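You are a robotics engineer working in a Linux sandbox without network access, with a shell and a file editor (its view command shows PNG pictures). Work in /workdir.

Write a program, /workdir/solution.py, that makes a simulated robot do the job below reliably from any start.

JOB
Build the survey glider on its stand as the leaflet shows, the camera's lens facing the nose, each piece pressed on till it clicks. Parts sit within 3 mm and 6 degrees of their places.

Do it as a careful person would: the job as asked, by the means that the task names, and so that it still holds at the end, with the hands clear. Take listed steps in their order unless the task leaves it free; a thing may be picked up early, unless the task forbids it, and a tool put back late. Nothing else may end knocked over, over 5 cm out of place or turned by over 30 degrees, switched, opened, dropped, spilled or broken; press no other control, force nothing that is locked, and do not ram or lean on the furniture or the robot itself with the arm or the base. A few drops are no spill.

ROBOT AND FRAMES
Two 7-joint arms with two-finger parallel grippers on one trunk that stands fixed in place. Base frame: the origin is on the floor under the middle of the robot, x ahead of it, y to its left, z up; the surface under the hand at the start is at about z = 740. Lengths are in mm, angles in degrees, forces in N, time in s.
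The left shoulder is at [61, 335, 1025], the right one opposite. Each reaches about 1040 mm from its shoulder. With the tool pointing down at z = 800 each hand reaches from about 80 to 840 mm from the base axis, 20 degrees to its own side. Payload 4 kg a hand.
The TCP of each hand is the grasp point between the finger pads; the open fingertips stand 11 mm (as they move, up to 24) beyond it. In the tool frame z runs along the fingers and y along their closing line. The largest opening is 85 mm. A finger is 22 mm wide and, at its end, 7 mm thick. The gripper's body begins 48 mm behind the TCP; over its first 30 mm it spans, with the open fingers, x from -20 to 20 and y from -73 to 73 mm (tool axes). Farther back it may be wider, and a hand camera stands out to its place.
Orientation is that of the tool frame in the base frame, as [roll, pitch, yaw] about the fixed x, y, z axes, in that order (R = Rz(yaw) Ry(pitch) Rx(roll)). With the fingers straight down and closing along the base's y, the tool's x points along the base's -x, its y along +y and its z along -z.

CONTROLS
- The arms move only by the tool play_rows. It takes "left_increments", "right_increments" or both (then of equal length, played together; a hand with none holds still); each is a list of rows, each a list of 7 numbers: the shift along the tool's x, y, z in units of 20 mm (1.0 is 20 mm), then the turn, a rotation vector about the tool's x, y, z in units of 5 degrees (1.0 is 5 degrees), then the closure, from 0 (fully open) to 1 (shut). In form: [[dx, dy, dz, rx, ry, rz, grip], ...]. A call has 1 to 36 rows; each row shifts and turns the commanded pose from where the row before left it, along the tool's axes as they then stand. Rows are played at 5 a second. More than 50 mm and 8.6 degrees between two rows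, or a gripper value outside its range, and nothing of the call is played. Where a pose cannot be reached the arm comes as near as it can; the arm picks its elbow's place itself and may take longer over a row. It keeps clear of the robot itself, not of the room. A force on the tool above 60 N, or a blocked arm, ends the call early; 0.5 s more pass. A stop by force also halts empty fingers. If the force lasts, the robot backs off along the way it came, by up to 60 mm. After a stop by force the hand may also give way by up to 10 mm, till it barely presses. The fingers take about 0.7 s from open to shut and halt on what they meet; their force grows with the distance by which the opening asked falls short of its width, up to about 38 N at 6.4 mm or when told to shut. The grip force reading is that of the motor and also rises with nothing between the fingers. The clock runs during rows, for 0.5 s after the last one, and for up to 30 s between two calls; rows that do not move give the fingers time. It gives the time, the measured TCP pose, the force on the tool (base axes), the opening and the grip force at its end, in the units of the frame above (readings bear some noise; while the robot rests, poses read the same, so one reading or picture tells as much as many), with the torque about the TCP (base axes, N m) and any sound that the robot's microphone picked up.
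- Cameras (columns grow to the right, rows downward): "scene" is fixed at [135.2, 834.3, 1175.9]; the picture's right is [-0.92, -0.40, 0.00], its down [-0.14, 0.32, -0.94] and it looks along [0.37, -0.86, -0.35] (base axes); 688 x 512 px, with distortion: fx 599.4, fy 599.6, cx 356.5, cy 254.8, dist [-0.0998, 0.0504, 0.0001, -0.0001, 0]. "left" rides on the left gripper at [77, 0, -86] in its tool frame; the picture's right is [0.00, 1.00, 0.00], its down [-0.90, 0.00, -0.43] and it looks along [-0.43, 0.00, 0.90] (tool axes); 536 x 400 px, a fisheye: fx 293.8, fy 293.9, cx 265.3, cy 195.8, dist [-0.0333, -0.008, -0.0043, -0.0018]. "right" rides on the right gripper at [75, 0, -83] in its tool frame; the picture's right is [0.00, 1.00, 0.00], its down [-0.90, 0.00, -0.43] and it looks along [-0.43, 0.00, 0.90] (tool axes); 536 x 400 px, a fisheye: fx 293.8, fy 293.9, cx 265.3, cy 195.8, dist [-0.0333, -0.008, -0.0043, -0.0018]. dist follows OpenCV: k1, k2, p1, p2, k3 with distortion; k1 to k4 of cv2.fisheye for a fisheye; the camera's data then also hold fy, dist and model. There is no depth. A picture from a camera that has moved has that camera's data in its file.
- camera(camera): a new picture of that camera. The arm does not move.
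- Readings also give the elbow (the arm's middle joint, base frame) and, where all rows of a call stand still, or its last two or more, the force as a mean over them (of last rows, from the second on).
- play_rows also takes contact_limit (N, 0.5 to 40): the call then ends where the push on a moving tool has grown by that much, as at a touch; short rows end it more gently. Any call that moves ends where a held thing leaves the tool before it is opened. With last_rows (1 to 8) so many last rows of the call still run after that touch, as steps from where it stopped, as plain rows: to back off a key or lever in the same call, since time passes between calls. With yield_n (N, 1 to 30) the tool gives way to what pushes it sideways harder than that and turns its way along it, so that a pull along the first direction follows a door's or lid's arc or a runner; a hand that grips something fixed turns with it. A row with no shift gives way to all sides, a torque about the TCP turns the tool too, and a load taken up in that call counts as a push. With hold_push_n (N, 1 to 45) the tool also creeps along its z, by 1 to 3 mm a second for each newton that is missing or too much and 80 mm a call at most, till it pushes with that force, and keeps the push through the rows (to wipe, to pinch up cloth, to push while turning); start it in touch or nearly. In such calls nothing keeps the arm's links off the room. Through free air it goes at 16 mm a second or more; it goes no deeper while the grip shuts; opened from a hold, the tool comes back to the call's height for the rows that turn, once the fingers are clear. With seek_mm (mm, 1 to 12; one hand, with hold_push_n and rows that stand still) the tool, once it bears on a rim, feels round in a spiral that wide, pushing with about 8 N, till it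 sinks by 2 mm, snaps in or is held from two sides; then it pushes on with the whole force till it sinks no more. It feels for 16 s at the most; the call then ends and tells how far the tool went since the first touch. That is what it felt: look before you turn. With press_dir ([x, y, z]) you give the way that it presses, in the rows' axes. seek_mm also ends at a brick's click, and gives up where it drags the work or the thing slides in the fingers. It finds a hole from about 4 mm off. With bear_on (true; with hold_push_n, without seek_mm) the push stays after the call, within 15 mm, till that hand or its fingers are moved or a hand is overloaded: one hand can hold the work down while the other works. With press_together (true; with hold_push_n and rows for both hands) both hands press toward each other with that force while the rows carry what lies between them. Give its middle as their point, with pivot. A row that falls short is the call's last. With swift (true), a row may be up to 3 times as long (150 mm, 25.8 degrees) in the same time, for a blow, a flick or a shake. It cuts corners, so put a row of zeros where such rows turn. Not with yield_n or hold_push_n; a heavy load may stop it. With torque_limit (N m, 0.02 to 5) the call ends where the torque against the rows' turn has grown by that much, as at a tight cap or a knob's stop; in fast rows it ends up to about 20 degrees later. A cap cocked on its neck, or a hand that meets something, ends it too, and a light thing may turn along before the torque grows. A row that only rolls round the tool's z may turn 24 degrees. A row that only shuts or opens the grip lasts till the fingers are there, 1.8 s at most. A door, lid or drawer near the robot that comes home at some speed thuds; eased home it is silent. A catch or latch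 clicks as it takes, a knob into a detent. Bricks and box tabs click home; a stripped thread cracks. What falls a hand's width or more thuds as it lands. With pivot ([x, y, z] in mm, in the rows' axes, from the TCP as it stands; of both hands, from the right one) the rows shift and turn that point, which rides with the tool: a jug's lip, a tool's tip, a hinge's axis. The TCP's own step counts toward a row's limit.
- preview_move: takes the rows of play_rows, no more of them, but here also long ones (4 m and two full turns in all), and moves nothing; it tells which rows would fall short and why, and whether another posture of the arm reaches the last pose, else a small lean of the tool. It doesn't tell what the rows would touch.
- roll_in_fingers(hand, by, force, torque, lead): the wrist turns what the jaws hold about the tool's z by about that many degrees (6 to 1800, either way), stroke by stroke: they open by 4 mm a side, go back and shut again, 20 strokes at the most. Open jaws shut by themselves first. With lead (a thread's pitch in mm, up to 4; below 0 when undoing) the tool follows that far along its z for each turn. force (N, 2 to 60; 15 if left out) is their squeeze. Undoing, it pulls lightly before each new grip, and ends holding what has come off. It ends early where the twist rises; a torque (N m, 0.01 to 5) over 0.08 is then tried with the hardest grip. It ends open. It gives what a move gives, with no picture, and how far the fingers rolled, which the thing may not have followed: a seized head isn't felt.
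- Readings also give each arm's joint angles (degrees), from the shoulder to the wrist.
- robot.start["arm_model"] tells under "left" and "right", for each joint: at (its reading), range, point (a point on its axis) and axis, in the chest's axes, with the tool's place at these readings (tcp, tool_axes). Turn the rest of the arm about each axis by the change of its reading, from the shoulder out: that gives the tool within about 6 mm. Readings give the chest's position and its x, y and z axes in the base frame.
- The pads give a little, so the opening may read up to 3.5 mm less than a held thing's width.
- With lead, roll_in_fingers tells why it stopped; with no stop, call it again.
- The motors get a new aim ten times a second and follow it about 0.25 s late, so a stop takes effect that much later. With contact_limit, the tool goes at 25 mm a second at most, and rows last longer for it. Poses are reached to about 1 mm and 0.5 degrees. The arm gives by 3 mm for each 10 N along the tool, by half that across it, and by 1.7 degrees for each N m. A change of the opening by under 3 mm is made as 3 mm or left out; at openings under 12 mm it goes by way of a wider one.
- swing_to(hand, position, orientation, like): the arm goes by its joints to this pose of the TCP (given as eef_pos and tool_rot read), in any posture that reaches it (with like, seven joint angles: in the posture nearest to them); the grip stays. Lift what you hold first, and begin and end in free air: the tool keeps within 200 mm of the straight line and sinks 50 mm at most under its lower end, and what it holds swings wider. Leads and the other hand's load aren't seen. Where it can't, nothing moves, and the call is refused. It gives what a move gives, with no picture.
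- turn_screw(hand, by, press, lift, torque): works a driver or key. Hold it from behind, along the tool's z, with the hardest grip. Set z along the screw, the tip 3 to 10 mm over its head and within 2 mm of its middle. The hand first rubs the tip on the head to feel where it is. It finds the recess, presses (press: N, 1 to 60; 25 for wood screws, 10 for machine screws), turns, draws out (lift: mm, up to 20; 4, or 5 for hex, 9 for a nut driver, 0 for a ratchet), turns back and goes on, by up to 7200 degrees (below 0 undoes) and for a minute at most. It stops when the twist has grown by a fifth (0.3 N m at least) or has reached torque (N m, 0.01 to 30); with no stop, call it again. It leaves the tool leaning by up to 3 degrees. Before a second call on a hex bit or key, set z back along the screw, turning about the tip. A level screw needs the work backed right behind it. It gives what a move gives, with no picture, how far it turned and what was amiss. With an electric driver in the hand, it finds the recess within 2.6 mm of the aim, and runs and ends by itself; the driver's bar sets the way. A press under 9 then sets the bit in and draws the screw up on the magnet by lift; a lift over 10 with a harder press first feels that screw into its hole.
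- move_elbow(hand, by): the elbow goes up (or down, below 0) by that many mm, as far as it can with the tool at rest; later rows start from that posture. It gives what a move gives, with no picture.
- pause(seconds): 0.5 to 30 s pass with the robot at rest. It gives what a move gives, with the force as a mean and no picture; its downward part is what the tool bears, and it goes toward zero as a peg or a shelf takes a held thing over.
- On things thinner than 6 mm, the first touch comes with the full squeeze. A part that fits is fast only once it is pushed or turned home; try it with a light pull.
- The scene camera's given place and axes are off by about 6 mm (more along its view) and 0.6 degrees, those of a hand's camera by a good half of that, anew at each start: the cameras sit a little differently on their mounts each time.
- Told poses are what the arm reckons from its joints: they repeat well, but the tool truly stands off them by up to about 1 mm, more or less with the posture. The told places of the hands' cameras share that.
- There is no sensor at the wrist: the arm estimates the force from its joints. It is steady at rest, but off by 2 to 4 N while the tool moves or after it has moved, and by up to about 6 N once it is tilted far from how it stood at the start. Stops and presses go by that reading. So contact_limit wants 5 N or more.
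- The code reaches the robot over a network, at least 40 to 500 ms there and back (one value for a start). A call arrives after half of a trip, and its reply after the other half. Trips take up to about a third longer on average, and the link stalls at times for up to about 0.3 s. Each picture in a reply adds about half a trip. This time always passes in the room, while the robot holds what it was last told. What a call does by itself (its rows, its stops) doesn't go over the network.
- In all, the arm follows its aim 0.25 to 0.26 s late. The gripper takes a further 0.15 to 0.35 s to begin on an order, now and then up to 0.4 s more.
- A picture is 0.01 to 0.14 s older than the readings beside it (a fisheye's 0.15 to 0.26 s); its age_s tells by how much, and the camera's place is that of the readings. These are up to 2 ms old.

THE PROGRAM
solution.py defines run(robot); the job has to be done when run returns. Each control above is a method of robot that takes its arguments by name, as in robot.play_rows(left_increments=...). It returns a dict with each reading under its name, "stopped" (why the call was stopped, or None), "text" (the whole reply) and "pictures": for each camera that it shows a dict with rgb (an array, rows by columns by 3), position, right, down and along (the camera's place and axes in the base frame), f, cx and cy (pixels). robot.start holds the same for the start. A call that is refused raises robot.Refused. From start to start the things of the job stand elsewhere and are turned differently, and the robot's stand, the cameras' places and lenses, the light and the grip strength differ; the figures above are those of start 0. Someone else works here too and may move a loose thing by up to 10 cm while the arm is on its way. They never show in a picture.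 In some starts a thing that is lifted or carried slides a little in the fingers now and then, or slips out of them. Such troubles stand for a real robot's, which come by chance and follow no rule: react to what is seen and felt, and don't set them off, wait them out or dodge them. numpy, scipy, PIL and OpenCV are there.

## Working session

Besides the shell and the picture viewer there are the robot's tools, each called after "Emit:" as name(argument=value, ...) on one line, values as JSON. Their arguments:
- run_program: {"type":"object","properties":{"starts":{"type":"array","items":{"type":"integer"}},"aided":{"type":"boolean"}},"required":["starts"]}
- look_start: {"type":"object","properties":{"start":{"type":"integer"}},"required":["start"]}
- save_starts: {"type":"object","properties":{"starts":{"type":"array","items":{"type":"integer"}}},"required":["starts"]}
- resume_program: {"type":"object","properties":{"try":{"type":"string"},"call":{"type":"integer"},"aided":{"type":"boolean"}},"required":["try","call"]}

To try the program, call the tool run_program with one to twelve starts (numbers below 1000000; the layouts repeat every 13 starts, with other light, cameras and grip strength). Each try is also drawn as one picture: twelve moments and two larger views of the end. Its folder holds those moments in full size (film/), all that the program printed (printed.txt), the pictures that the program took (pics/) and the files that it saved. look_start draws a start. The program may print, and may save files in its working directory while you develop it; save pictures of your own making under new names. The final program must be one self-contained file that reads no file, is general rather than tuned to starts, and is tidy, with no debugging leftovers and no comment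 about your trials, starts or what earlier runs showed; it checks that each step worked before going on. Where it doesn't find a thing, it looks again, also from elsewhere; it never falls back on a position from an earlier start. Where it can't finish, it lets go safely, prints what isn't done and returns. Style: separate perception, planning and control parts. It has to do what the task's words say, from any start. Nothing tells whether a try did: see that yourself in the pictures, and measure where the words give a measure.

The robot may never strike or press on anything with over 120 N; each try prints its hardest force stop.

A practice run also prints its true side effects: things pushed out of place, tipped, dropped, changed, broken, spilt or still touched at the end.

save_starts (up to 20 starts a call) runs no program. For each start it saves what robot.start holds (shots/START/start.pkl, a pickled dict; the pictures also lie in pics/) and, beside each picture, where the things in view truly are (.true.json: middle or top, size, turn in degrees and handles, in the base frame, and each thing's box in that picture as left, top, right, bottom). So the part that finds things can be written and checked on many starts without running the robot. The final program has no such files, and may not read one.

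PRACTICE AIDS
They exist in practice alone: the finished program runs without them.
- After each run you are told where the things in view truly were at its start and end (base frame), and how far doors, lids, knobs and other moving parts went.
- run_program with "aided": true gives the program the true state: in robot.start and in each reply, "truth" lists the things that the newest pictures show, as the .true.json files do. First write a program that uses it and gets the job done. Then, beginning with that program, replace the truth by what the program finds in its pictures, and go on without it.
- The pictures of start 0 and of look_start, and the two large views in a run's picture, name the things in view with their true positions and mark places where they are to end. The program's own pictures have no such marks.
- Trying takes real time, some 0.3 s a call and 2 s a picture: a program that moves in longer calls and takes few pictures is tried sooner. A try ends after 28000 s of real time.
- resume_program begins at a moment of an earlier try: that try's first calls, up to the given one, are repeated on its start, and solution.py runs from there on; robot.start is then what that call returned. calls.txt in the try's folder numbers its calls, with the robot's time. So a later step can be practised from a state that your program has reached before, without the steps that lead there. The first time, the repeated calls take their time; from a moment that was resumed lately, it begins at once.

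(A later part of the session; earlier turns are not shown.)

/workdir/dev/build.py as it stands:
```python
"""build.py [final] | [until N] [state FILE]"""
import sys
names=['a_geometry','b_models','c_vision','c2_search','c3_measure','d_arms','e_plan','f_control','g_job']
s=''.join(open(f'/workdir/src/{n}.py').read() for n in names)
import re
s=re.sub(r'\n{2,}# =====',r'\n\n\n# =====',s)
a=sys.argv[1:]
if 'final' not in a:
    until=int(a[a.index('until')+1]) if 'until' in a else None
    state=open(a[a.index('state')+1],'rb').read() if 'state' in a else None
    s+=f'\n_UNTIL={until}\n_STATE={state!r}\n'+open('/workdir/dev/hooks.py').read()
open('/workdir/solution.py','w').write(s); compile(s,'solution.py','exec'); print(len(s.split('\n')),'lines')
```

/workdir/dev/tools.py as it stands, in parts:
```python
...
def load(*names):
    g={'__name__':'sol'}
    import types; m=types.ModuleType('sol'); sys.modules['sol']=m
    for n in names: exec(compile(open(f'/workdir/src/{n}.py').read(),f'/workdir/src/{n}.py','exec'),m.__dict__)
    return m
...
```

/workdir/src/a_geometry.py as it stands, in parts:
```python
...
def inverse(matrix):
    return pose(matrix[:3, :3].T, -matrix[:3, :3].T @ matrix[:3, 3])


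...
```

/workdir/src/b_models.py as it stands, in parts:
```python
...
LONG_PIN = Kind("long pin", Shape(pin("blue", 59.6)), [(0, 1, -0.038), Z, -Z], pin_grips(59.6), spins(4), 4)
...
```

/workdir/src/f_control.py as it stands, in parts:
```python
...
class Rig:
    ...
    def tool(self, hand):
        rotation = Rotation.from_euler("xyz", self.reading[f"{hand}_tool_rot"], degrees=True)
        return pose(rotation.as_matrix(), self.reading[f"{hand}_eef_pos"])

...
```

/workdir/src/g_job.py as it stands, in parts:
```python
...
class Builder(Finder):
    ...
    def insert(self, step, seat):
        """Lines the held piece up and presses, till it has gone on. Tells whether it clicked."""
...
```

Emit:
run_program(starts=[3])

```text
start 3: the program ran to its end; ended at 245 s after 119 calls; force stops 0; side effects: none; picture: runs/012_start3/film.png
truly, at the start (base frame, mm): glider stand middle [458.0, -10.0, 783.0], turned -90.0 degrees; fuselage beam middle [440.0, 82.0, 759.0], turned -90.0 degrees; long jumbo pin middle [316.0, -91.0, 756.0], turned 24.0 degrees; long jumbo pin middle [393.0, -379.0, 756.0], turned 62.0 degrees; long jumbo pin middle [445.0, -184.0, 756.0], turned 75.0 degrees; long jumbo pin middle [378.0, -316.0, 756.0], turned -68.0 degrees; short jumbo pin middle [369.0, -169.0, 756.0], turned -37.0 degrees; short jumbo pin middle [490.0, -200.0, 756.0], turned -29.0 degrees; green-tipped wing middle [543.0, 246.0, 762.0], turned -88.0 degrees; red-tipped wing middle [548.0, -210.0, 762.0], turned -92.0 degrees; wing clamp middle [372.0, 347.0, 759.0], turned -160.0 degrees; tailplane middle [453.0, -299.0, 759.0], turned 105.0 degrees; tail fin middle [446.0, 315.0, 756.0], turned -113.0 degrees; canopy middle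 [370.0, 226.0, 760.0], turned 16.0 degrees; camera pod middle [476.0, 181.0, 764.0], turned 137.0 degrees; glider board middle [450.0, -10.0, 750.0], turned -90.0 degrees
truly, at the end (base frame, mm): glider stand middle [458.0, -10.0, 783.0], turned -90.0 degrees; fuselage beam middle [448.0, -10.0, 809.0], turned -90.0 degrees; long jumbo pin middle [316.0, -91.0, 756.0], turned 24.0 degrees; long jumbo pin middle [438.0, -10.0, 828.0], turned 81.0 degrees; long jumbo pin middle [445.0, -184.0, 756.0], turned 75.0 degrees; long jumbo pin middle [418.0, -10.0, 828.0], turned 79.0 degrees; short jumbo pin middle [369.0, -169.0, 756.0], turned -37.0 degrees; short jumbo pin middle [490.0, -200.0, 756.0], turned -29.0 degrees; green-tipped wing middle [543.0, 246.0, 762.0], turned -88.0 degrees; red-tipped wing middle [548.0, -210.0, 762.0], turned -92.0 degrees; wing clamp middle [372.0, 347.0, 759.0], turned -160.0 degrees; tailplane middle [453.0, -299.0, 759.0], turned 105.0 degrees; tail fin middle [446.0, 315.0, 756.0], turned -113.0 degrees; canopy middle [370.0, 226.0, 760.0], turned 16.0 degrees; camera pod middle [476.0, 181.0, 764.0], turned 137.0 degrees; teal t-shirt middle [643.0, -510.0, 772.0], its own corners (two of the hem, then the upper outer ends) [[564.0, -515.0, 741.0], [636.0, -506.0, 741.0], [693.0, -609.0, 741.0], [588.0, -434.0, 741.0]], the middle of its top edge [727.0, -533.0, 745.0], 21% lying open
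beam on the stand: done
long pin in hole 3: done
long pin in hole 4: done
Stopping: dev stop.
Not done: long pin in hole 8, long pin in hole 9, short pin in hole 1, short pin in hole 6, green-tipped wing, red-tipped wing, wing clamp, tailplane, fin, canopy, camera pod.
```

```bash
cd /workdir; sed -n '18,200p' runs/012_start3/log.txt | cut -c1-210; cat dev/ov.py
```

```text
  44.5 == beam on the stand cpu 20
  44.5    state 0 call 22
  44.5  take left beam [449.3, 80.9, 750.0] (5, 0, 4)Y lean0 c1.7 open35 
  67.8   track#1 beam 0.90/0.90 d[0.1, -1.1, -2.7] a0 | green-tipped wing 0.94/0.94 d[0.7, -0.0, -2.2] a1
  70.3   track#3 beam 0.89/0.88 d[-0.2, -0.0, 0.1] a0 | green-tipped wing 0.94/1.00 d[-0.0, 0.0, -0.2] a0
  75.1   closed left 18.4 for 18.6
  76.8   held#4 l [0.84] own0.84 [0.1, 0.2, -0.5] [0.3, -0.4, 0.2] 
  76.8  seat left [457.7, -9.8, 799.0]
  86.8   held#6 lr [0.83, 0.78] own0.86 [0.0, 0.1, -0.1] [-1.3, 0.3, -0.0]  base d[-0.5, -2.0, -0.7] piece@[-0.5, -0.2, 36.1] tilt1.3 yaw0.7
  89.2   held#8 lr [0.83, 0.78] own0.85 [0.0, -0.0, -0.0] [0.3, -0.1, -0.0]  base d[0.4, -0.3, 0.3] piece@[0.4, 1.0, 26.3] tilt0.5 yaw-0.3
  94.7    PRESS 30.0 3 moved [ -0.2   1.7 -22.7] F [0.4, 1.1, -0.5] w 18.4 ['the left tool went since the first touch: [-0.4, 0.7, -14.5]', 'heard: snap'] stopped in row 5 (left hand): it sank and bears again, 
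  98.9   seated#10 0.84 0.83 [0.6, 0.6, -0.5] [0.7, -0.1, -0.1]
  98.9 == long pin in hole 3 cpu 22
  98.9    state 1 call 45
  98.9  take right long pin [402.6, -299.6, 755.9] (0, -4.5, 5)X lean0 c2.5 open28 
 108.8   track#11 long pin 0.91/0.91 d[0.9, 0.3, -0.6] a1 | tailplane 0.73/0.73 d[1.7, 0.5, -1.6] a9 | long pin 0.90/0.90 d[-0.0, -0.6, -2.7] a1
 110.8   track#13 long pin 0.89/0.86 d[0.3, 0.1, 0.7] a0 | tailplane 0.75/0.76 d[-0.4, 0.4, -1.2] a2 | long pin 0.84/0.77 d[1.1, 0.5, 1.3] a2
 115.6   closed right 11.6 for 11.8
 117.1   held#14 r [0.8] own0.80 [-0.8, 0.7, -0.6] [-0.4, -0.9, 1.1]  flip-14
 117.1  hand_over [399.3, -270.3, 827.1] (0, 0, 23)Y lean0 c0.2
 126.9    move left [399.1, -202.3, 896.9] off [1.4 0.2] dj 57 [17.0, 46.0, -42.0, 101.0, -18.0, 10.0, -24.0]  []
 126.9   held#16 lr [0.81] own0.81 [1.6, -1.1, -2.5] [0.4, 1.1, -1.3]  flip-43
 130.9    move left [400.4, -240.0, 861.2] off [1.2 0.1] dj 71 [22.0, 52.0, -40.0, 98.0, -18.0, 3.0, -23.0]  []
 133.2   closed left 11.6 for 11.8
 136.5   held#18 lr [0.76] own0.74 [-0.7, 0.6, 1.0] [0.6, -2.5, 0.4]  flip-27
 136.5  seat left [418.0, -11.4, 799.0]
 145.9   held#20 lr [0.82, 0.83] own0.77 [-0.9, -0.5, -0.6] [-0.3, 0.7, -0.1]  base d[-1.4, 0.7, -0.2] piece@[38.1, 0.9, 39.2] tilt0.9 yaw-180.0 flip7
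 148.3   held#22 lr [0.75, 0.84] own0.66 [-0.0, -0.2, -0.0] [0.1, -0.1, -0.0]  base d[-0.1, 0.2, -0.1] piece@[39.4, 0.6, 29.1] tilt0.3 yaw-179.9 flip1
 154.5    PRESS 30.0 3 moved [ -0.5  -0.3 -25.2] F [1.7, -0.3, 2.7] w 11.6 ['the left tool went since the first touch: [-0.6, 0.4, -12.3]', 'heard: snap'] stopped in row 5 (left hand): it sank and bears again, 
 158.9   seated#24 0.87 0.84 [0.5, 0.3, -1.8] [-0.0, -0.3, -0.3]
 158.9 == long pin in hole 4 cpu 25
 158.9    state 2 call 78
 158.9  take right long pin [365.3, -368.9, 757.6] (0, -4.5, 5)X lean0 c2.7 open28 
 167.2   track#25 long pin 0.80/0.80 d[0.1, 0.1, -1.2] a2 | tailplane 0.86/0.86 d[-0.4, -0.3, -3.1] a5
 169.7   track#27 long pin 0.82/0.84 d[0.3, -0.3, 1.3] a2 | tailplane 0.85/0.84 d[-0.5, -0.7, 0.4] a4
 174.3   closed right 12.0 for 11.8
 176.0   held#28 r [0.92] own0.92 [-1.4, 0.2, 0.9] [-0.2, 2.5, -0.1]  flip-38
 176.0  hand_over [469.3, -270.1, 826.9] (0, 0, 23)Y lean0 c0.5
 180.9    move right [469.0, -280.5, 845.9] off [1.  0.2] dj 49 [-61.0, 68.0, -72.0, 106.0, 26.0, 48.0, 79.0]  []
 185.1   held#30 lr [0.86] own0.89 [-0.3, 0.1, 0.2] [-0.0, 0.3, -0.0]  flip-76
 187.2   held#32 lr [0.82] own0.87 [-0.0, 0.2, 0.1] [-0.1, 0.4, -0.3]  flip-53
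 192.9   closed left 12.0 for 11.8
 196.1   held#34 lr [0.73] own0.72 [0.8, 0.7, 0.6] [1.1, -3.6, -0.0]  flip-11
 196.1  seat left [436.4, -10.7, 798.7]
 204.3    elbow {'hand': 'right', 'by': 131.60900988214075} [-49.7, 46.0, -37.9, 103.9, -18.9, 53.2, 121.2] 
 216.4   held#36 lr [0.84, 0.81] own0.89 [-2.3, -0.1, 1.7] [-0.0, 1.9, 0.0]  base d[0.2, 0.2, -0.2] piece@[19.4, 0.3, 36.0] tilt2.2 yaw-179.9 flip-5
 218.9   held#38 lr [0.83, 0.82] own0.83 [-0.0, 0.0, 0.0] [-0.2, -0.2, -0.1]  base d[-0.0, -0.2, -0.1] piece@[19.6, -0.2, 29.0] tilt0.5 yaw-179.9 flip-1
 225.2    PRESS 30.0 3 moved [ -0.6   0.6 -25.6] F [0.9, 0.8, 2.0] w 11.6 ['the left tool went since the first touch: [-1.0, 0.4, -12.2]', 'heard: snap'] stopped in row 5 (left hand): it sank and bears again, o
 229.6   seated#40 0.89 0.84 [0.1, -0.3, -1.3] [-0.6, 0.0, 0.2]
 229.6    state 3 call 116
 245.3    swing right True
 245.3 end cpu 31
import sys,glob,cv2,numpy as np
from tools import grid
d=sorted(glob.glob(f'/workdir/runs/{sys.argv[1]}*'))[-1]; ns=[]
for a in sys.argv[2:]:
    a=a.split('-'); ns+=range(int(a[0]),int(a[-1])+1)
grid([cv2.imread(f) for n in ns for f in glob.glob(f'{d}/ov_{n:04d}.jpg')],'/workdir/v/a.png',min(5,len(ns)))
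```

```bash
cd /workdir; cat > dev/sub.py <<'E'
def sub(f,a,b,n=1):
    f=f if '/' in f else f'/workdir/src/{f}.py'
    s=open(f).read(); assert s.count(a)>=1,(f,a[:60]); assert n==0 or s.count(a)==1,('many',f,a[:60]); open(f,'w').write(s.replace(a,b))
E
python3 - <<'E'
import sys; sys.path.insert(0,'dev'); from sub import sub
sub('g_job','''if kind is LONG_PIN else None''','''if kind is LONG_PIN and not hold.passed and not glider else None''')
sub('e_plan','''    inside: np.ndarray
    grip: Grip
''','''    inside: np.ndarray
    grip: Grip
    passed: bool = False
''')
sub('g_job','''inverse(rig.tool(taker)) @ place), grasp.grip)''','''inverse(rig.tool(taker)) @ place), grasp.grip, True)''')
E
python3 dev/build.py state runs/012_start3/state_03.pkl; sed -n 114,119p runs/012_start3/calls.txt; head -3 runs/012_start3/calls.txt
```

```text
2147 lines
114 229.6 s play_rows
115 229.8 s camera
116 230.2 s camera
117 234.0 s play_rows
118 242.9 s play_rows
119 245.3 s swing_to
1 1.3 s play_rows
2 2.6 s play_rows
3 15.0 s swing_to
```

Emit:
resume_program(try="012_start3", call=116)

```text
start 3: the program ran to its end; ended at 1084 s after 442 calls; force stops 0; side effects: none; picture: runs/013_start3/film.png
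truly, at the start (base frame, mm): glider stand middle [458.0, -10.0, 783.0], turned -90.0 degrees; fuselage beam middle [440.0, 82.0, 759.0], turned -90.0 degrees; long jumbo pin middle [316.0, -91.0, 756.0], turned 24.0 degrees; long jumbo pin middle [393.0, -379.0, 756.0], turned 62.0 degrees; long jumbo pin middle [445.0, -184.0, 756.0], turned 75.0 degrees; long jumbo pin middle [378.0, -316.0, 756.0], turned -68.0 degrees; short jumbo pin middle [369.0, -169.0, 756.0], turned -37.0 degrees; short jumbo pin middle [490.0, -200.0, 756.0], turned -29.0 degrees; green-tipped wing middle [543.0, 246.0, 762.0], turned -88.0 degrees; red-tipped wing middle [548.0, -210.0, 762.0], turned -92.0 degrees; wing clamp middle [372.0, 347.0, 759.0], turned -160.0 degrees; tailplane middle [453.0, -299.0, 759.0], turned 105.0 degrees; tail fin middle [446.0, 315.0, 756.0], turned -113.0 degrees; canopy middle [370.0, 226.0, 760.0], turned 16.0 degrees; camera pod middle [476.0, 181.0, 764.0], turned 137.0 degrees; glider board middle [450.0, -10.0, 750.0], turned -90.0 degrees
truly, at the end (base frame, mm): glider stand middle [460.0, -9.0, 783.0], turned -90.0 degrees; fuselage beam middle [450.0, -9.0, 809.0], turned -90.0 degrees; long jumbo pin middle [555.0, 94.0, 779.0], turned 7.0 degrees; long jumbo pin middle [440.0, -9.0, 828.0], turned 81.0 degrees; long jumbo pin middle [521.0, -9.0, 829.0], turned -174.0 degrees; long jumbo pin middle [420.0, -9.0, 828.0], turned 80.0 degrees; short jumbo pin middle [370.0, -169.0, 756.0], turned -37.0 degrees; short jumbo pin middle [491.0, -199.0, 756.0], turned -29.0 degrees; green-tipped wing middle [543.0, 246.0, 762.0], turned -88.0 degrees; red-tipped wing middle [548.0, -210.0, 762.0], turned -92.0 degrees; wing clamp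 middle [372.0, 347.0, 759.0], turned -160.0 degrees; tailplane middle [453.0, -299.0, 759.0], turned 105.0 degrees; tail fin middle [447.0, 315.0, 756.0], turned -113.0 degrees; canopy middle [371.0, 226.0, 760.0], turned 16.0 degrees; camera pod middle [476.0, 181.0, 764.0], turned 137.0 degrees; teal t-shirt middle [643.0, -510.0, 772.0], its own corners (two of the hem, then the upper outer ends) [[564.0, -515.0, 741.0], [636.0, -506.0, 741.0], [693.0, -609.0, 741.0], [588.0, -434.0, 741.0]], the middle of its top edge [727.0, -533.0, 745.0], 21% lying open
long pin in hole 8: the left hand did not get where it should
long pin in hole 8: the piece has slipped out of the fingers
long pin in hole 8: the piece has slipped out of the fingers
long pin in hole 8: the left hand did not get where it should
long pin in hole 8: the left hand did not get where it should
long pin in hole 8: the left hand did not get where it should
long pin in hole 8: the left hand did not get where it should
long pin in hole 8: the right hand did not get where it should
long pin in hole 8: the long pin doesn't sit in the fingers as it should
long pin in hole 8: the right hand did not get where it should
Stopping: long pin in hole 8: too many tries.
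Not done: long pin in hole 8, long pin in hole 9, short pin in hole 1, short pin in hole 6, green-tipped wing, red-tipped wing, wing clamp, tailplane, fin, canopy, camera pod.
```

```bash
cd /workdir; cat runs/013_start3/log.txt | cut -c1-230 | head -120
```

```text
 231.2 == long pin in hole 8 cpu 1
 231.2    state 3 call 119
 231.2  take right long pin [471.1, -197.6, 756.7] (0, -4.5, 5)X lean0 c3.4 open28 
 247.1   track#1 long pin 0.75/0.75 d[0.4, 0.4, 0.3] a0 | red-tipped wing 0.84/0.84 d[0.8, 0.1, -0.6] a1 | tailplane 0.75/0.75 d[0.8, -11.4, -7.6] a9 | short pin 0.90/0.90 d[1.5, -1.6, -2.1] a1
 249.4   track#3 long pin 0.86/0.94 d[-0.5, 0.6, 1.3] a1 | red-tipped wing 0.82/0.79 d[-0.4, 0.1, 0.7] a1 | tailplane 0.62/0.65 d[0.2, 2.6, 3.3] a1 | short pin 0.86/0.86 d[0.4, 0.2, -0.3] a3
 254.1   closed right 12.0 for 11.8
 255.9   held#4 r [0.95] own0.95 [-0.7, 0.0, 2.0] [0.0, -1.2, -0.1]  flip-38
 255.9  hand_over [469.3, -200.8, 827.5] (0, 0, 23)Y lean0 c0.2
 263.7   held#6 lr [0.65] own0.89 [0.3, -0.1, 0.3] [0.4, -5.5, 0.6]  flip-25
 265.9   held#8 lr [0.7] own0.90 [0.7, 0.0, -0.8] [0.1, -3.0, 0.1]  flip-46
 269.8    move left [470.2, -165.9, 860.0] off [0.4 0.3] dj 52 [1.0, 62.0, -52.0, 99.0, -33.0, 9.0, 10.0]  []
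 271.5   closed left 11.6 for 11.8
 274.8   held#10 lr [0.59] own0.74 [-0.3, 0.6, 4.1] [0.6, -1.7, -0.4] 
 274.8  seat left [516.5, -10.8, 798.5]
 274.8    elbow {'hand': 'left', 'by': 69.00456716033023} [16.5, 50.4, -22.7, 99.5, -82.8, 29.0, 47.0] 
 289.1   held#12 lr [0.84, 0.82] own0.86 [-2.5, -0.4, 1.6] [-0.2, 6.0, -0.2]  base d[-0.4, -1.4, -0.7] piece@[-59.9, 1.8, 37.0] tilt5.9 yaw-89.7
 291.6   held#14 lr [0.83, 0.86] own0.86 [0.9, 0.0, -1.2] [0.1, -2.0, -0.3]  base d[0.2, 0.4, 0.0] piece@[-59.0, 1.4, 30.4] tilt1.8 yaw-89.8
 298.1    PRESS 30.0 3 moved [  1.3   0.6 -22. ] F [0.4, -1.0, 1.9] w 11.6 ['the left tool went since the first touch: [0.2, -0.2, -7.0]'] stopped in row 5 (left hand): it sank and bears again, or is held from two sides; the comma
 299.0   held#16 lr [0.93, 0.85] own0.92 [-1.5, 0.1, 1.9] [-0.6, 3.2, -0.2]  base d[-0.4, 0.2, 0.0] piece@[-59.6, 0.6, 1.0] tilt2.4 yaw-89.5
 303.4   seated#18 0.86 0.84 [-0.3, 0.0, 4.2] [0.4, 0.4, -0.0]
 309.8   closed left 11.6 for 11.8
 313.3    PRESS 38 None moved [ 0.3 -0.2 -8.1] F [-8.5, 9.6, 37.8] w 11.6 ['heard: snap'] 
 314.2    note left [517.4, -16.6, 842.9] F [-8.4, 9.5, 37.9] w 11.6 [] 
 318.6    move left [517.4, -25.6, 892.6] off [24.8  0.4] dj 30 [42.0, 51.0, -1.0, 62.0, 8.0, 75.0, 46.0]  []
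 318.6   EXC seat Mishap('the left hand did not get where it should')
 323.6    move left [480.0, 370.0, 1060.0] off [0.9 0.5] dj 59 [-5.0, 15.0, 1.0, 86.0, -0.0, 78.0, 96.0]  []
 327.2    swing left True
 330.8    move right [480.0, -370.0, 1060.0] off [0.3 0.2] dj 55 [-7.0, 16.0, -2.0, 85.0, 1.0, 79.0, 95.0]  []
 334.1    swing right True
 334.1  search ['long pin']
 344.7   not found long pin  
 351.5   not found long pin  
 357.7   not found long pin  
 363.2   not found long pin  
 368.2   not found long pin  
 372.6   not found long pin  
 376.4   not found long pin  
 382.3   not found long pin  
 389.7   not found long pin  
 392.6   not found long pin  
 397.6    move left [480.0, 370.0, 1060.0] off [2.4 0. ] dj 2 [-43.0, 24.0, -56.0, 84.0, 20.0, 82.0, 77.0]  []
 401.9   not found long pin  
 405.4   not found long pin  
 411.7   not found long pin  
 417.3   not found long pin  
 422.3   not found long pin  
 427.3   not found long pin  
 432.1   not found long pin  
 432.1  take right long pin [321.4, -120.8, 756.8] (0, -4.5, 34)X lean0 c8.1 open28 
 439.1   track#19 long pin 0.94/0.94 d[0.8, 0.9, -0.8] a3 | short pin 0.85/0.85 d[0.7, -1.1, -0.1] a1
 441.6   track#21 long pin 0.91/0.91 d[0.2, 0.9, 2.0] a2 | short pin 0.78/1.00 d[0.4, -0.8, -1.2] a1
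 446.1   closed right 11.6 for 11.8
 447.9   held#22 r [0.86] own0.86 [-1.8, 0.1, 2.5] [-0.0, -1.3, 0.3]  flip-2
 447.9  put_down
 450.1    note right [322.1, -84.6, 803.1] F [0.7, 1.4, 1.3] w 0.0 [] stopped in row 4 (right hand): the held thing left the tool; the commanded pose is now the measured one
 450.1   EXC move Slip('the piece has slipped out of the fingers')
 453.5  search ['long pin', 'long pin']
 464.1   found long pin [331.0, -119.2, 753.6] [ 0.02  1.   -0.02]
 464.1   not found long pin  
 471.1   not found long pin  
 473.6   not found long pin  
 479.1   not found long pin  
 481.5   not found long pin  
 485.9   not found long pin  
 489.7   not found long pin  
 495.1   not found long pin  
 502.6   not found long pin  
 510.7   not found long pin  
 518.1   not found long pin  
 526.5   not found long pin  
 534.6   not found long pin  
 540.5   not found long pin  
 543.2   not found long pin  
 548.2   not found long pin  
 550.9   not found long pin  
 550.9  take right long pin [331.0, -119.2, 753.6] (0, -4.5, 34)X lean0 c8.4 open28 
 558.0   track#23 long pin 0.89/0.89 d[1.2, 0.2, -0.2] a4 | short pin 0.85/0.85 d[0.1, -0.3, -0.0] a1
 560.4   track#25 long pin 0.92/0.93 d[-0.1, 1.8, 2.9] a2 | short pin 0.75/0.63 d[0.1, -0.4, -0.4] a2
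 565.2   closed right 11.6 for 11.8
 566.9   held#26 r [0.83] own0.83 [-1.3, -0.1, 1.2] [0.1, -0.9, 0.6]  flip1
 566.9  put_down
 570.4    note right [338.4, -84.6, 796.2] F [1.8, -1.0, 1.0] w 0.0 [] stopped in row 10 (right hand): the held thing left the tool; the commanded pose is now the measured one
 570.4   EXC move Slip('the piece has slipped out of the fingers')
 574.0  search ['long pin', 'long pin']
 584.5   found long pin [365.8, -93.3, 754.4] [ 0.03  1.   -0.07]
 584.5   not found long pin  
 591.5   not found long pin  
 594.1   not found long pin  
 599.6   not found long pin  
 602.0   not found long pin  
 606.4   not found long pin  
 610.2   not found long pin  
 615.4   not found long pin  
 622.9   not found long pin  
 631.0   not found long pin  
 638.4   not found long pin  
 646.8   not found long pin  
 654.8   not found long pin  
 660.7   not found long pin  
 663.3   not found long pin  
 668.4   not found long pin  
 671.0   not found long pin  
 671.0  take right long pin [365.8, -93.3, 754.4] (0, -4.5, 5)X lean0 c2.9 open28 
 678.7   track#27 long pin 0.79/0.79 d[4.7, 0.3, -1.0] a1 | short pin 0.91/0.91 d[0.5, -0.3, 0.2] a1
 682.5   track#29 long pin 0.85/0.93 d[-2.3, 1.5, 5.9] a4 | short pin 0.75/0.65 d[-0.6, 1.2, 1.4] a3
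 687.0   closed right 11.6 for 11.8
 688.7   held#30 r [0.91] own0.91 [-0.4, -0.0, 1.6] [0.0, -1.6, 0.3]  flip-29
 688.7  hand_over [469.3, -200.8, 827.6] (0, 0, 23)Y lean0 c0.4
 693.0    move right [469.2, -212.2, 846.5] off [0.7 0.4] dj 63 [-55.0, 70.0, -73.0, 110.0, 30.0, 40.0, 70.0]  []
 697.0   held#32 lr [0.86] own0.92 [0.0, 0.3, -0.3] [0.1, 0.7, -0.4]  flip-84
 699.1   held#34 lr [0.86] own0.89 [0.0, 0.0, -0.0] [0.2, -0.1, -0.0]  flip-74
 703.0    move left [469.3, -169.4, 863.8] off [0.9 0.3] dj 54 [10.0, 53.0, -42.0, 95.0, -19.0, 14.0, -13.0]  []
 705.0   closed left 11.6 for 11.8
 708.2    move right [468.3, -233.8, 867.9] off [0.7 0. ] dj 58 [-59.0, 69.0, -76.0, 109.0, 28.0, 44.0, 71.0]  []
 708.2   held#36 lr [0.73] own0.70 [1.4, 0.6, 0.2] [1.1, -3.5, -0.1] 
 708.2  seat left [516.3, -11.5, 797.7]
 712.8    move left [517.1, -8.8, 882.5] off [5.1 0.6] dj 1 [17.0, 47.0, -35.0, 74.0, 24.0, 65.0, 38.0]  []
 712.8   EXC seat Mishap('the left hand did not get where it should')
 715.1  seat left [516.3, -11.5, 797.7]
 716.5    note left [516.0, -10.9, 885.0] F [-2.0, -6.5, 6.8] w 11.6 [] 
```

```bash
cd /workdir; cat runs/013_start3/log.txt | cut -c1-200 | sed -n '121,300p' | grep -v "not found" | head -70; python3 dev/ov.py 013 4-18; python3 - <<'E'
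import pickle
f=open('/workdir/runs/013_start3/calls.pkl','rb'); C=[]
while True:
    try: C.append(pickle.load(f))
    except EOFError: break
for n,k,r in C:
    if 297<r['t']<319: print(r['t'],{a:b for a,b in k.items() if 'incr' not in a},len(k.get('left_increments',[])),r['left_eef_pos'],r['left_contact_force'],r['left_grip_width'],(r['stopped'] or '')[:50])
    if 313<r['t']<314: print(r['text'][:900])
E
```

```text
 716.5    move left [517.1, -8.8, 882.5] off [3.5 0.5] dj 1 [17.0, 47.0, -35.0, 74.0, 24.0, 65.0, 38.0]  []
 722.5   held#38 lr [0.79, 0.7] own0.78 [-4.2, -0.4, 3.5] [-0.7, 3.5, -0.3]  base d[1.1, 4.8, 2.5] piece@[-57.0, 7.6, 34.0] tilt1.5 yaw-90.0
 725.0    note left [517.0, -9.0, 884.3] F [-6.0, -8.0, 12.7] w 11.6 [] 
 725.0    move left [518.1, -5.3, 879.2] off [6.5 0.7] dj 1 [17.0, 47.0, -35.0, 74.0, 24.0, 65.0, 38.0]  []
 725.0   EXC seat Mishap('the left hand did not get where it should')
 730.7  seat left [517.4, -6.4, 799.9]
 732.1    move left [518.2, -4.9, 888.1] off [8.  0.7] dj 1 [17.0, 47.0, -34.0, 74.0, 25.0, 65.0, 38.0]  []
 732.1   EXC seat Mishap('the left hand did not get where it should')
 732.1  seat left [517.4, -6.4, 799.9]
 733.4    move left [518.2, -4.9, 888.1] off [2.8 0.6] dj 1 [17.0, 47.0, -34.0, 74.0, 25.0, 66.0, 37.0]  []
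 739.4   held#40 lr [0.7, 0.37] own0.79 [-3.4, -0.2, 1.2] [0.4, -1.6, -0.0]  base d[0.1, 4.8, 3.5] piece@[-59.5, -1.5, 31.4] tilt0.2 yaw-90.0
 741.5   held#42 lr [0.77, 0.43] own0.88 [3.1, 0.1, -2.1] [-0.2, 4.0, -0.5]  base d[0.7, -1.6, -1.6] piece@[-58.6, 6.0, 33.8] tilt2.6 yaw-89.5
 743.9    note left [518.6, -4.3, 877.3] F [0.6, -7.0, 5.8] w 11.6 [] 
 747.2    PRESS 30.0 3 moved [  0.2 -16.7 -10.9] F [0.5, 0.0, 0.0] w 11.6 ['the left tool went since the first touch: [0.3, -16.5, -9.9]'] stopped in row 5 (left hand): it sank and bears again, or is 
 748.1   held#44 lr [0.82, 0.83] own0.85 [-0.8, -0.1, 1.3] [-0.2, 3.4, 0.1]  base d[-0.6, -5.9, -4.1] piece@[-59.5, 12.6, 17.5] tilt4.8 yaw-89.9
 752.4   seated#46 0.86 0.81 [-0.0, -0.2, 0.6] [-1.3, 0.1, 0.1]
 759.1   closed left 11.6 for 11.8
 762.6    PRESS 38 None moved [ 0.2 -0.9 -2.3] F [-9.7, 7.4, 37.7] w 11.6 [] 
 763.6    note left [519.0, -11.8, 844.5] F [-9.6, 7.3, 37.6] w 11.6 [] 
 767.9    move left [518.9, -19.6, 894.4] off [24.9  0.4] dj 4 [28.0, 52.0, -28.0, 63.0, 28.0, 77.0, 33.0]  []
 767.9   EXC seat Mishap('the left hand did not get where it should')
 776.5  search ['long pin', 'long pin']
 787.1   found long pin [523.4, -20.1, 757.2] [-0.    1.   -0.07]
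 874.2  take right long pin [523.4, -20.1, 757.2] (0, -4.5, 54.6)X lean0 c8.6 open28 
 879.1   track#47 long pin 0.90/0.90 d[-4.1, -0.1, -0.3] a8 | red-tipped wing 0.67/0.67 d[1.3, -1.3, -2.4] a5
 881.7   track#49 long pin 0.90/0.89 d[2.6, 2.0, 10.7] a11 | red-tipped wing 0.64/0.55 d[-0.1, 0.2, 0.3] a0
 883.9   track#51 long pin 0.91/0.92 d[0.0, -0.7, 0.3] a3 | red-tipped wing 0.65/1.00 d[0.1, 0.6, 0.0] a2
 890.0   closed right 11.6 for 11.8
 891.7   held#52 r [0.81] own0.81 [-0.6, 0.0, 0.0] [-0.1, -0.1, 0.2]  flip-24
 891.7  put_down
 891.7    elbow {'hand': 'right', 'by': 65.04968057944893} [-4.6, 50.7, -36.8, 91.4, 11.7, 42.4, 62.7] 
 903.9    move right [579.1, 95.5, 774.9] off [2.6 0.3] dj 15 [27.0, 72.0, -42.0, 43.0, 39.0, 77.0, 126.0] stopped in row 5 (right hand): the force on the tool changed by as much as was asked; the com
 907.1  search ['long pin']
1011.2  take left long pin [524.5, 95.5, 756.5] (0, -4.5, 5)X lean0 c2.7 open28 
1019.4   track#53 long pin 0.94/0.94 d[-0.2, -3.8, 0.5] a4 | green-tipped wing 0.89/0.89 d[-1.2, 1.6, -1.8] a2
1021.9   track#55 long pin 0.93/0.93 d[0.2, 0.2, -0.8] a2 | green-tipped wing 0.83/0.78 d[0.1, -0.5, 0.3] a1
1026.7   closed left 12.0 for 11.8
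1028.2   held#56 l [0.82] own0.82 [-1.5, 0.2, 1.5] [-0.1, 6.5, 0.1]  flip-44
1028.2  hand_over [469.3, 250.3, 826.0] (0, 0, 23)Y lean0 c0.7
1032.7    move left [469.5, 260.8, 846.3] off [0.5 0.2] dj 47 [-58.0, 65.0, -69.0, 108.0, 23.0, 44.0, 78.0]  []
1038.7   held#58 rl [0.8] own0.77 [0.4, -0.2, -0.6] [0.3, -1.1, -0.1]  flip-68
1044.5   closed right 12.0 for 11.8
1047.7   held#60 rl [0.74] own0.73 [-0.6, -0.2, 0.5] [-0.1, -1.1, 1.2] 
1047.7  seat right [517.9, -8.4, 797.7]
1054.6    move right [518.0, -8.2, 883.4] off [4.3 0.7] dj 4 [19.0, 45.0, -30.0, 76.0, 22.0, 64.0, 41.0]  []
1054.6   EXC seat Mishap('the right hand did not get where it should')
1057.0  seat right [517.9, -8.4, 797.7]
1064.1   EXC sight_held Mishap("the long pin doesn't sit in the fingers as it should")
1064.1   held#62 rl [0.21, 0.36] own0.61 [-0.0, -0.0, 0.0] [0.0, 0.0, 0.0]  base d[0.0, 0.0, 0.0] piece@[-61.3, -2.2, 36.8] tilt7.1 yaw-0.6
1070.3  put_down
1072.4    move right [554.4, 95.7, 860.9] off [6.  0.6] dj 2 [30.0, 58.0, -27.0, 51.0, 23.0, 74.0, 39.0]  []
1072.4   EXC put_down Mishap('the right hand did not get where it should')
1072.4   EXC carry_out GiveUp('long pin in hole 8: too many tries')
1072.4  put_down
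1076.1    move right [554.4, 95.7, 794.9] off [4.  0.2] dj 2 [30.0, 62.0, -26.0, 54.0, 24.0, 67.0, 38.0] stopped in row 6 (right hand): the force on the tool changed by as much as was asked; the comma
1083.7 end cpu 57
298.1 {'seek_mm': 3, 'hold_push_n': 30.0, 'press_dir': [0.04536298812925378, -0.00348705803320672, 0.9989644837201463]} 5 [517.3, -14.5, 852.6] [0.4, -1.0, 1.9] 11.6 stopped in row 5 (left hand): it sank and bears ag
299.0 {} 1 [517.3, -14.5, 852.7] [-0.3, -0.7, 1.0] 11.6 
301.6 {} 3 [517.3, -14.5, 852.7] [-0.9, -0.6, 1.1] 22.4 
303.4 {} 5 [518.3, -17.7, 903.0] [-0.6, 0.2, -1.1] 22.4 
307.9 {'contact_limit': 10} 7 [516.7, -16.4, 850.6] [-1.4, 0.1, 1.6] 22.4 
309.8 {} 3 [517.1, -16.4, 851.0] [0.6, 1.2, 1.6] 11.6 
313.3 {'hold_push_n': 38, 'press_dir': [0.18051914525056, -0.005149944646795274, 0.983557988259026]} 14 [517.4, -16.6, 842.9] [-8.5, 9.6, 37.8] 11.6 
t: 313.3
left_eef_pos: [517.4, -16.6, 842.9]
left_tool_rot: [-180.0, 10.6, -90.0]
left_contact_force: [-8.5, 9.6, 37.8]
left_mean force: [-6.41, 7.78, 30.62]
left_moment: [-0.04, 0.16, 0.21]
left_grip_width: 11.6
left_finger_force: 33.9
left_joint angles: [41.2, 51.5, 0.0, 64.9, 8.4, 70.9, 45.5]
left_elbow: [310.9, 116.8, 1287.0]
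right_eef_pos: [431.3, -9.2, 939.6]
right_tool_rot: [180.0, 30.0, -179.8]
right_contact_force: [0.2, 1.6, 0.4]
right_mean force: [0.44, 1.48, 0.31]
right_moment: [-0.11, -0.01, 0.02]
right_grip_width: 85.2
right_finger_force: 0.0
right_joint angles: [42.1, 22.6, -17.9, 109.9, 50.5, 42.9, 85.9]
right_elbow: [182.0, -227.2, 1414.0]
left joints allow a turn about the tool's z of: [150.0, 0.0]
chest position: [-0.6, 0.2, 1024.9]
chest axes: [[1.0, 0.0, 0.0008], [0.0, 1.0, -0.0002], [-0.0008, 0.0002, 1.0]]
heard: snap
314.2 {} 1 [517.4, -16.6, 842.9] [-8.4, 9.5, 37.9] 11.6 
316.8 {} 3 [517.4, -16.5, 843.4] [0.5, 1.4, -0.1] 22.4 
318.6 {} 5 [516.8, -25.6, 867.8] [-1.2, -0.6, -0.1] 22.4 
```

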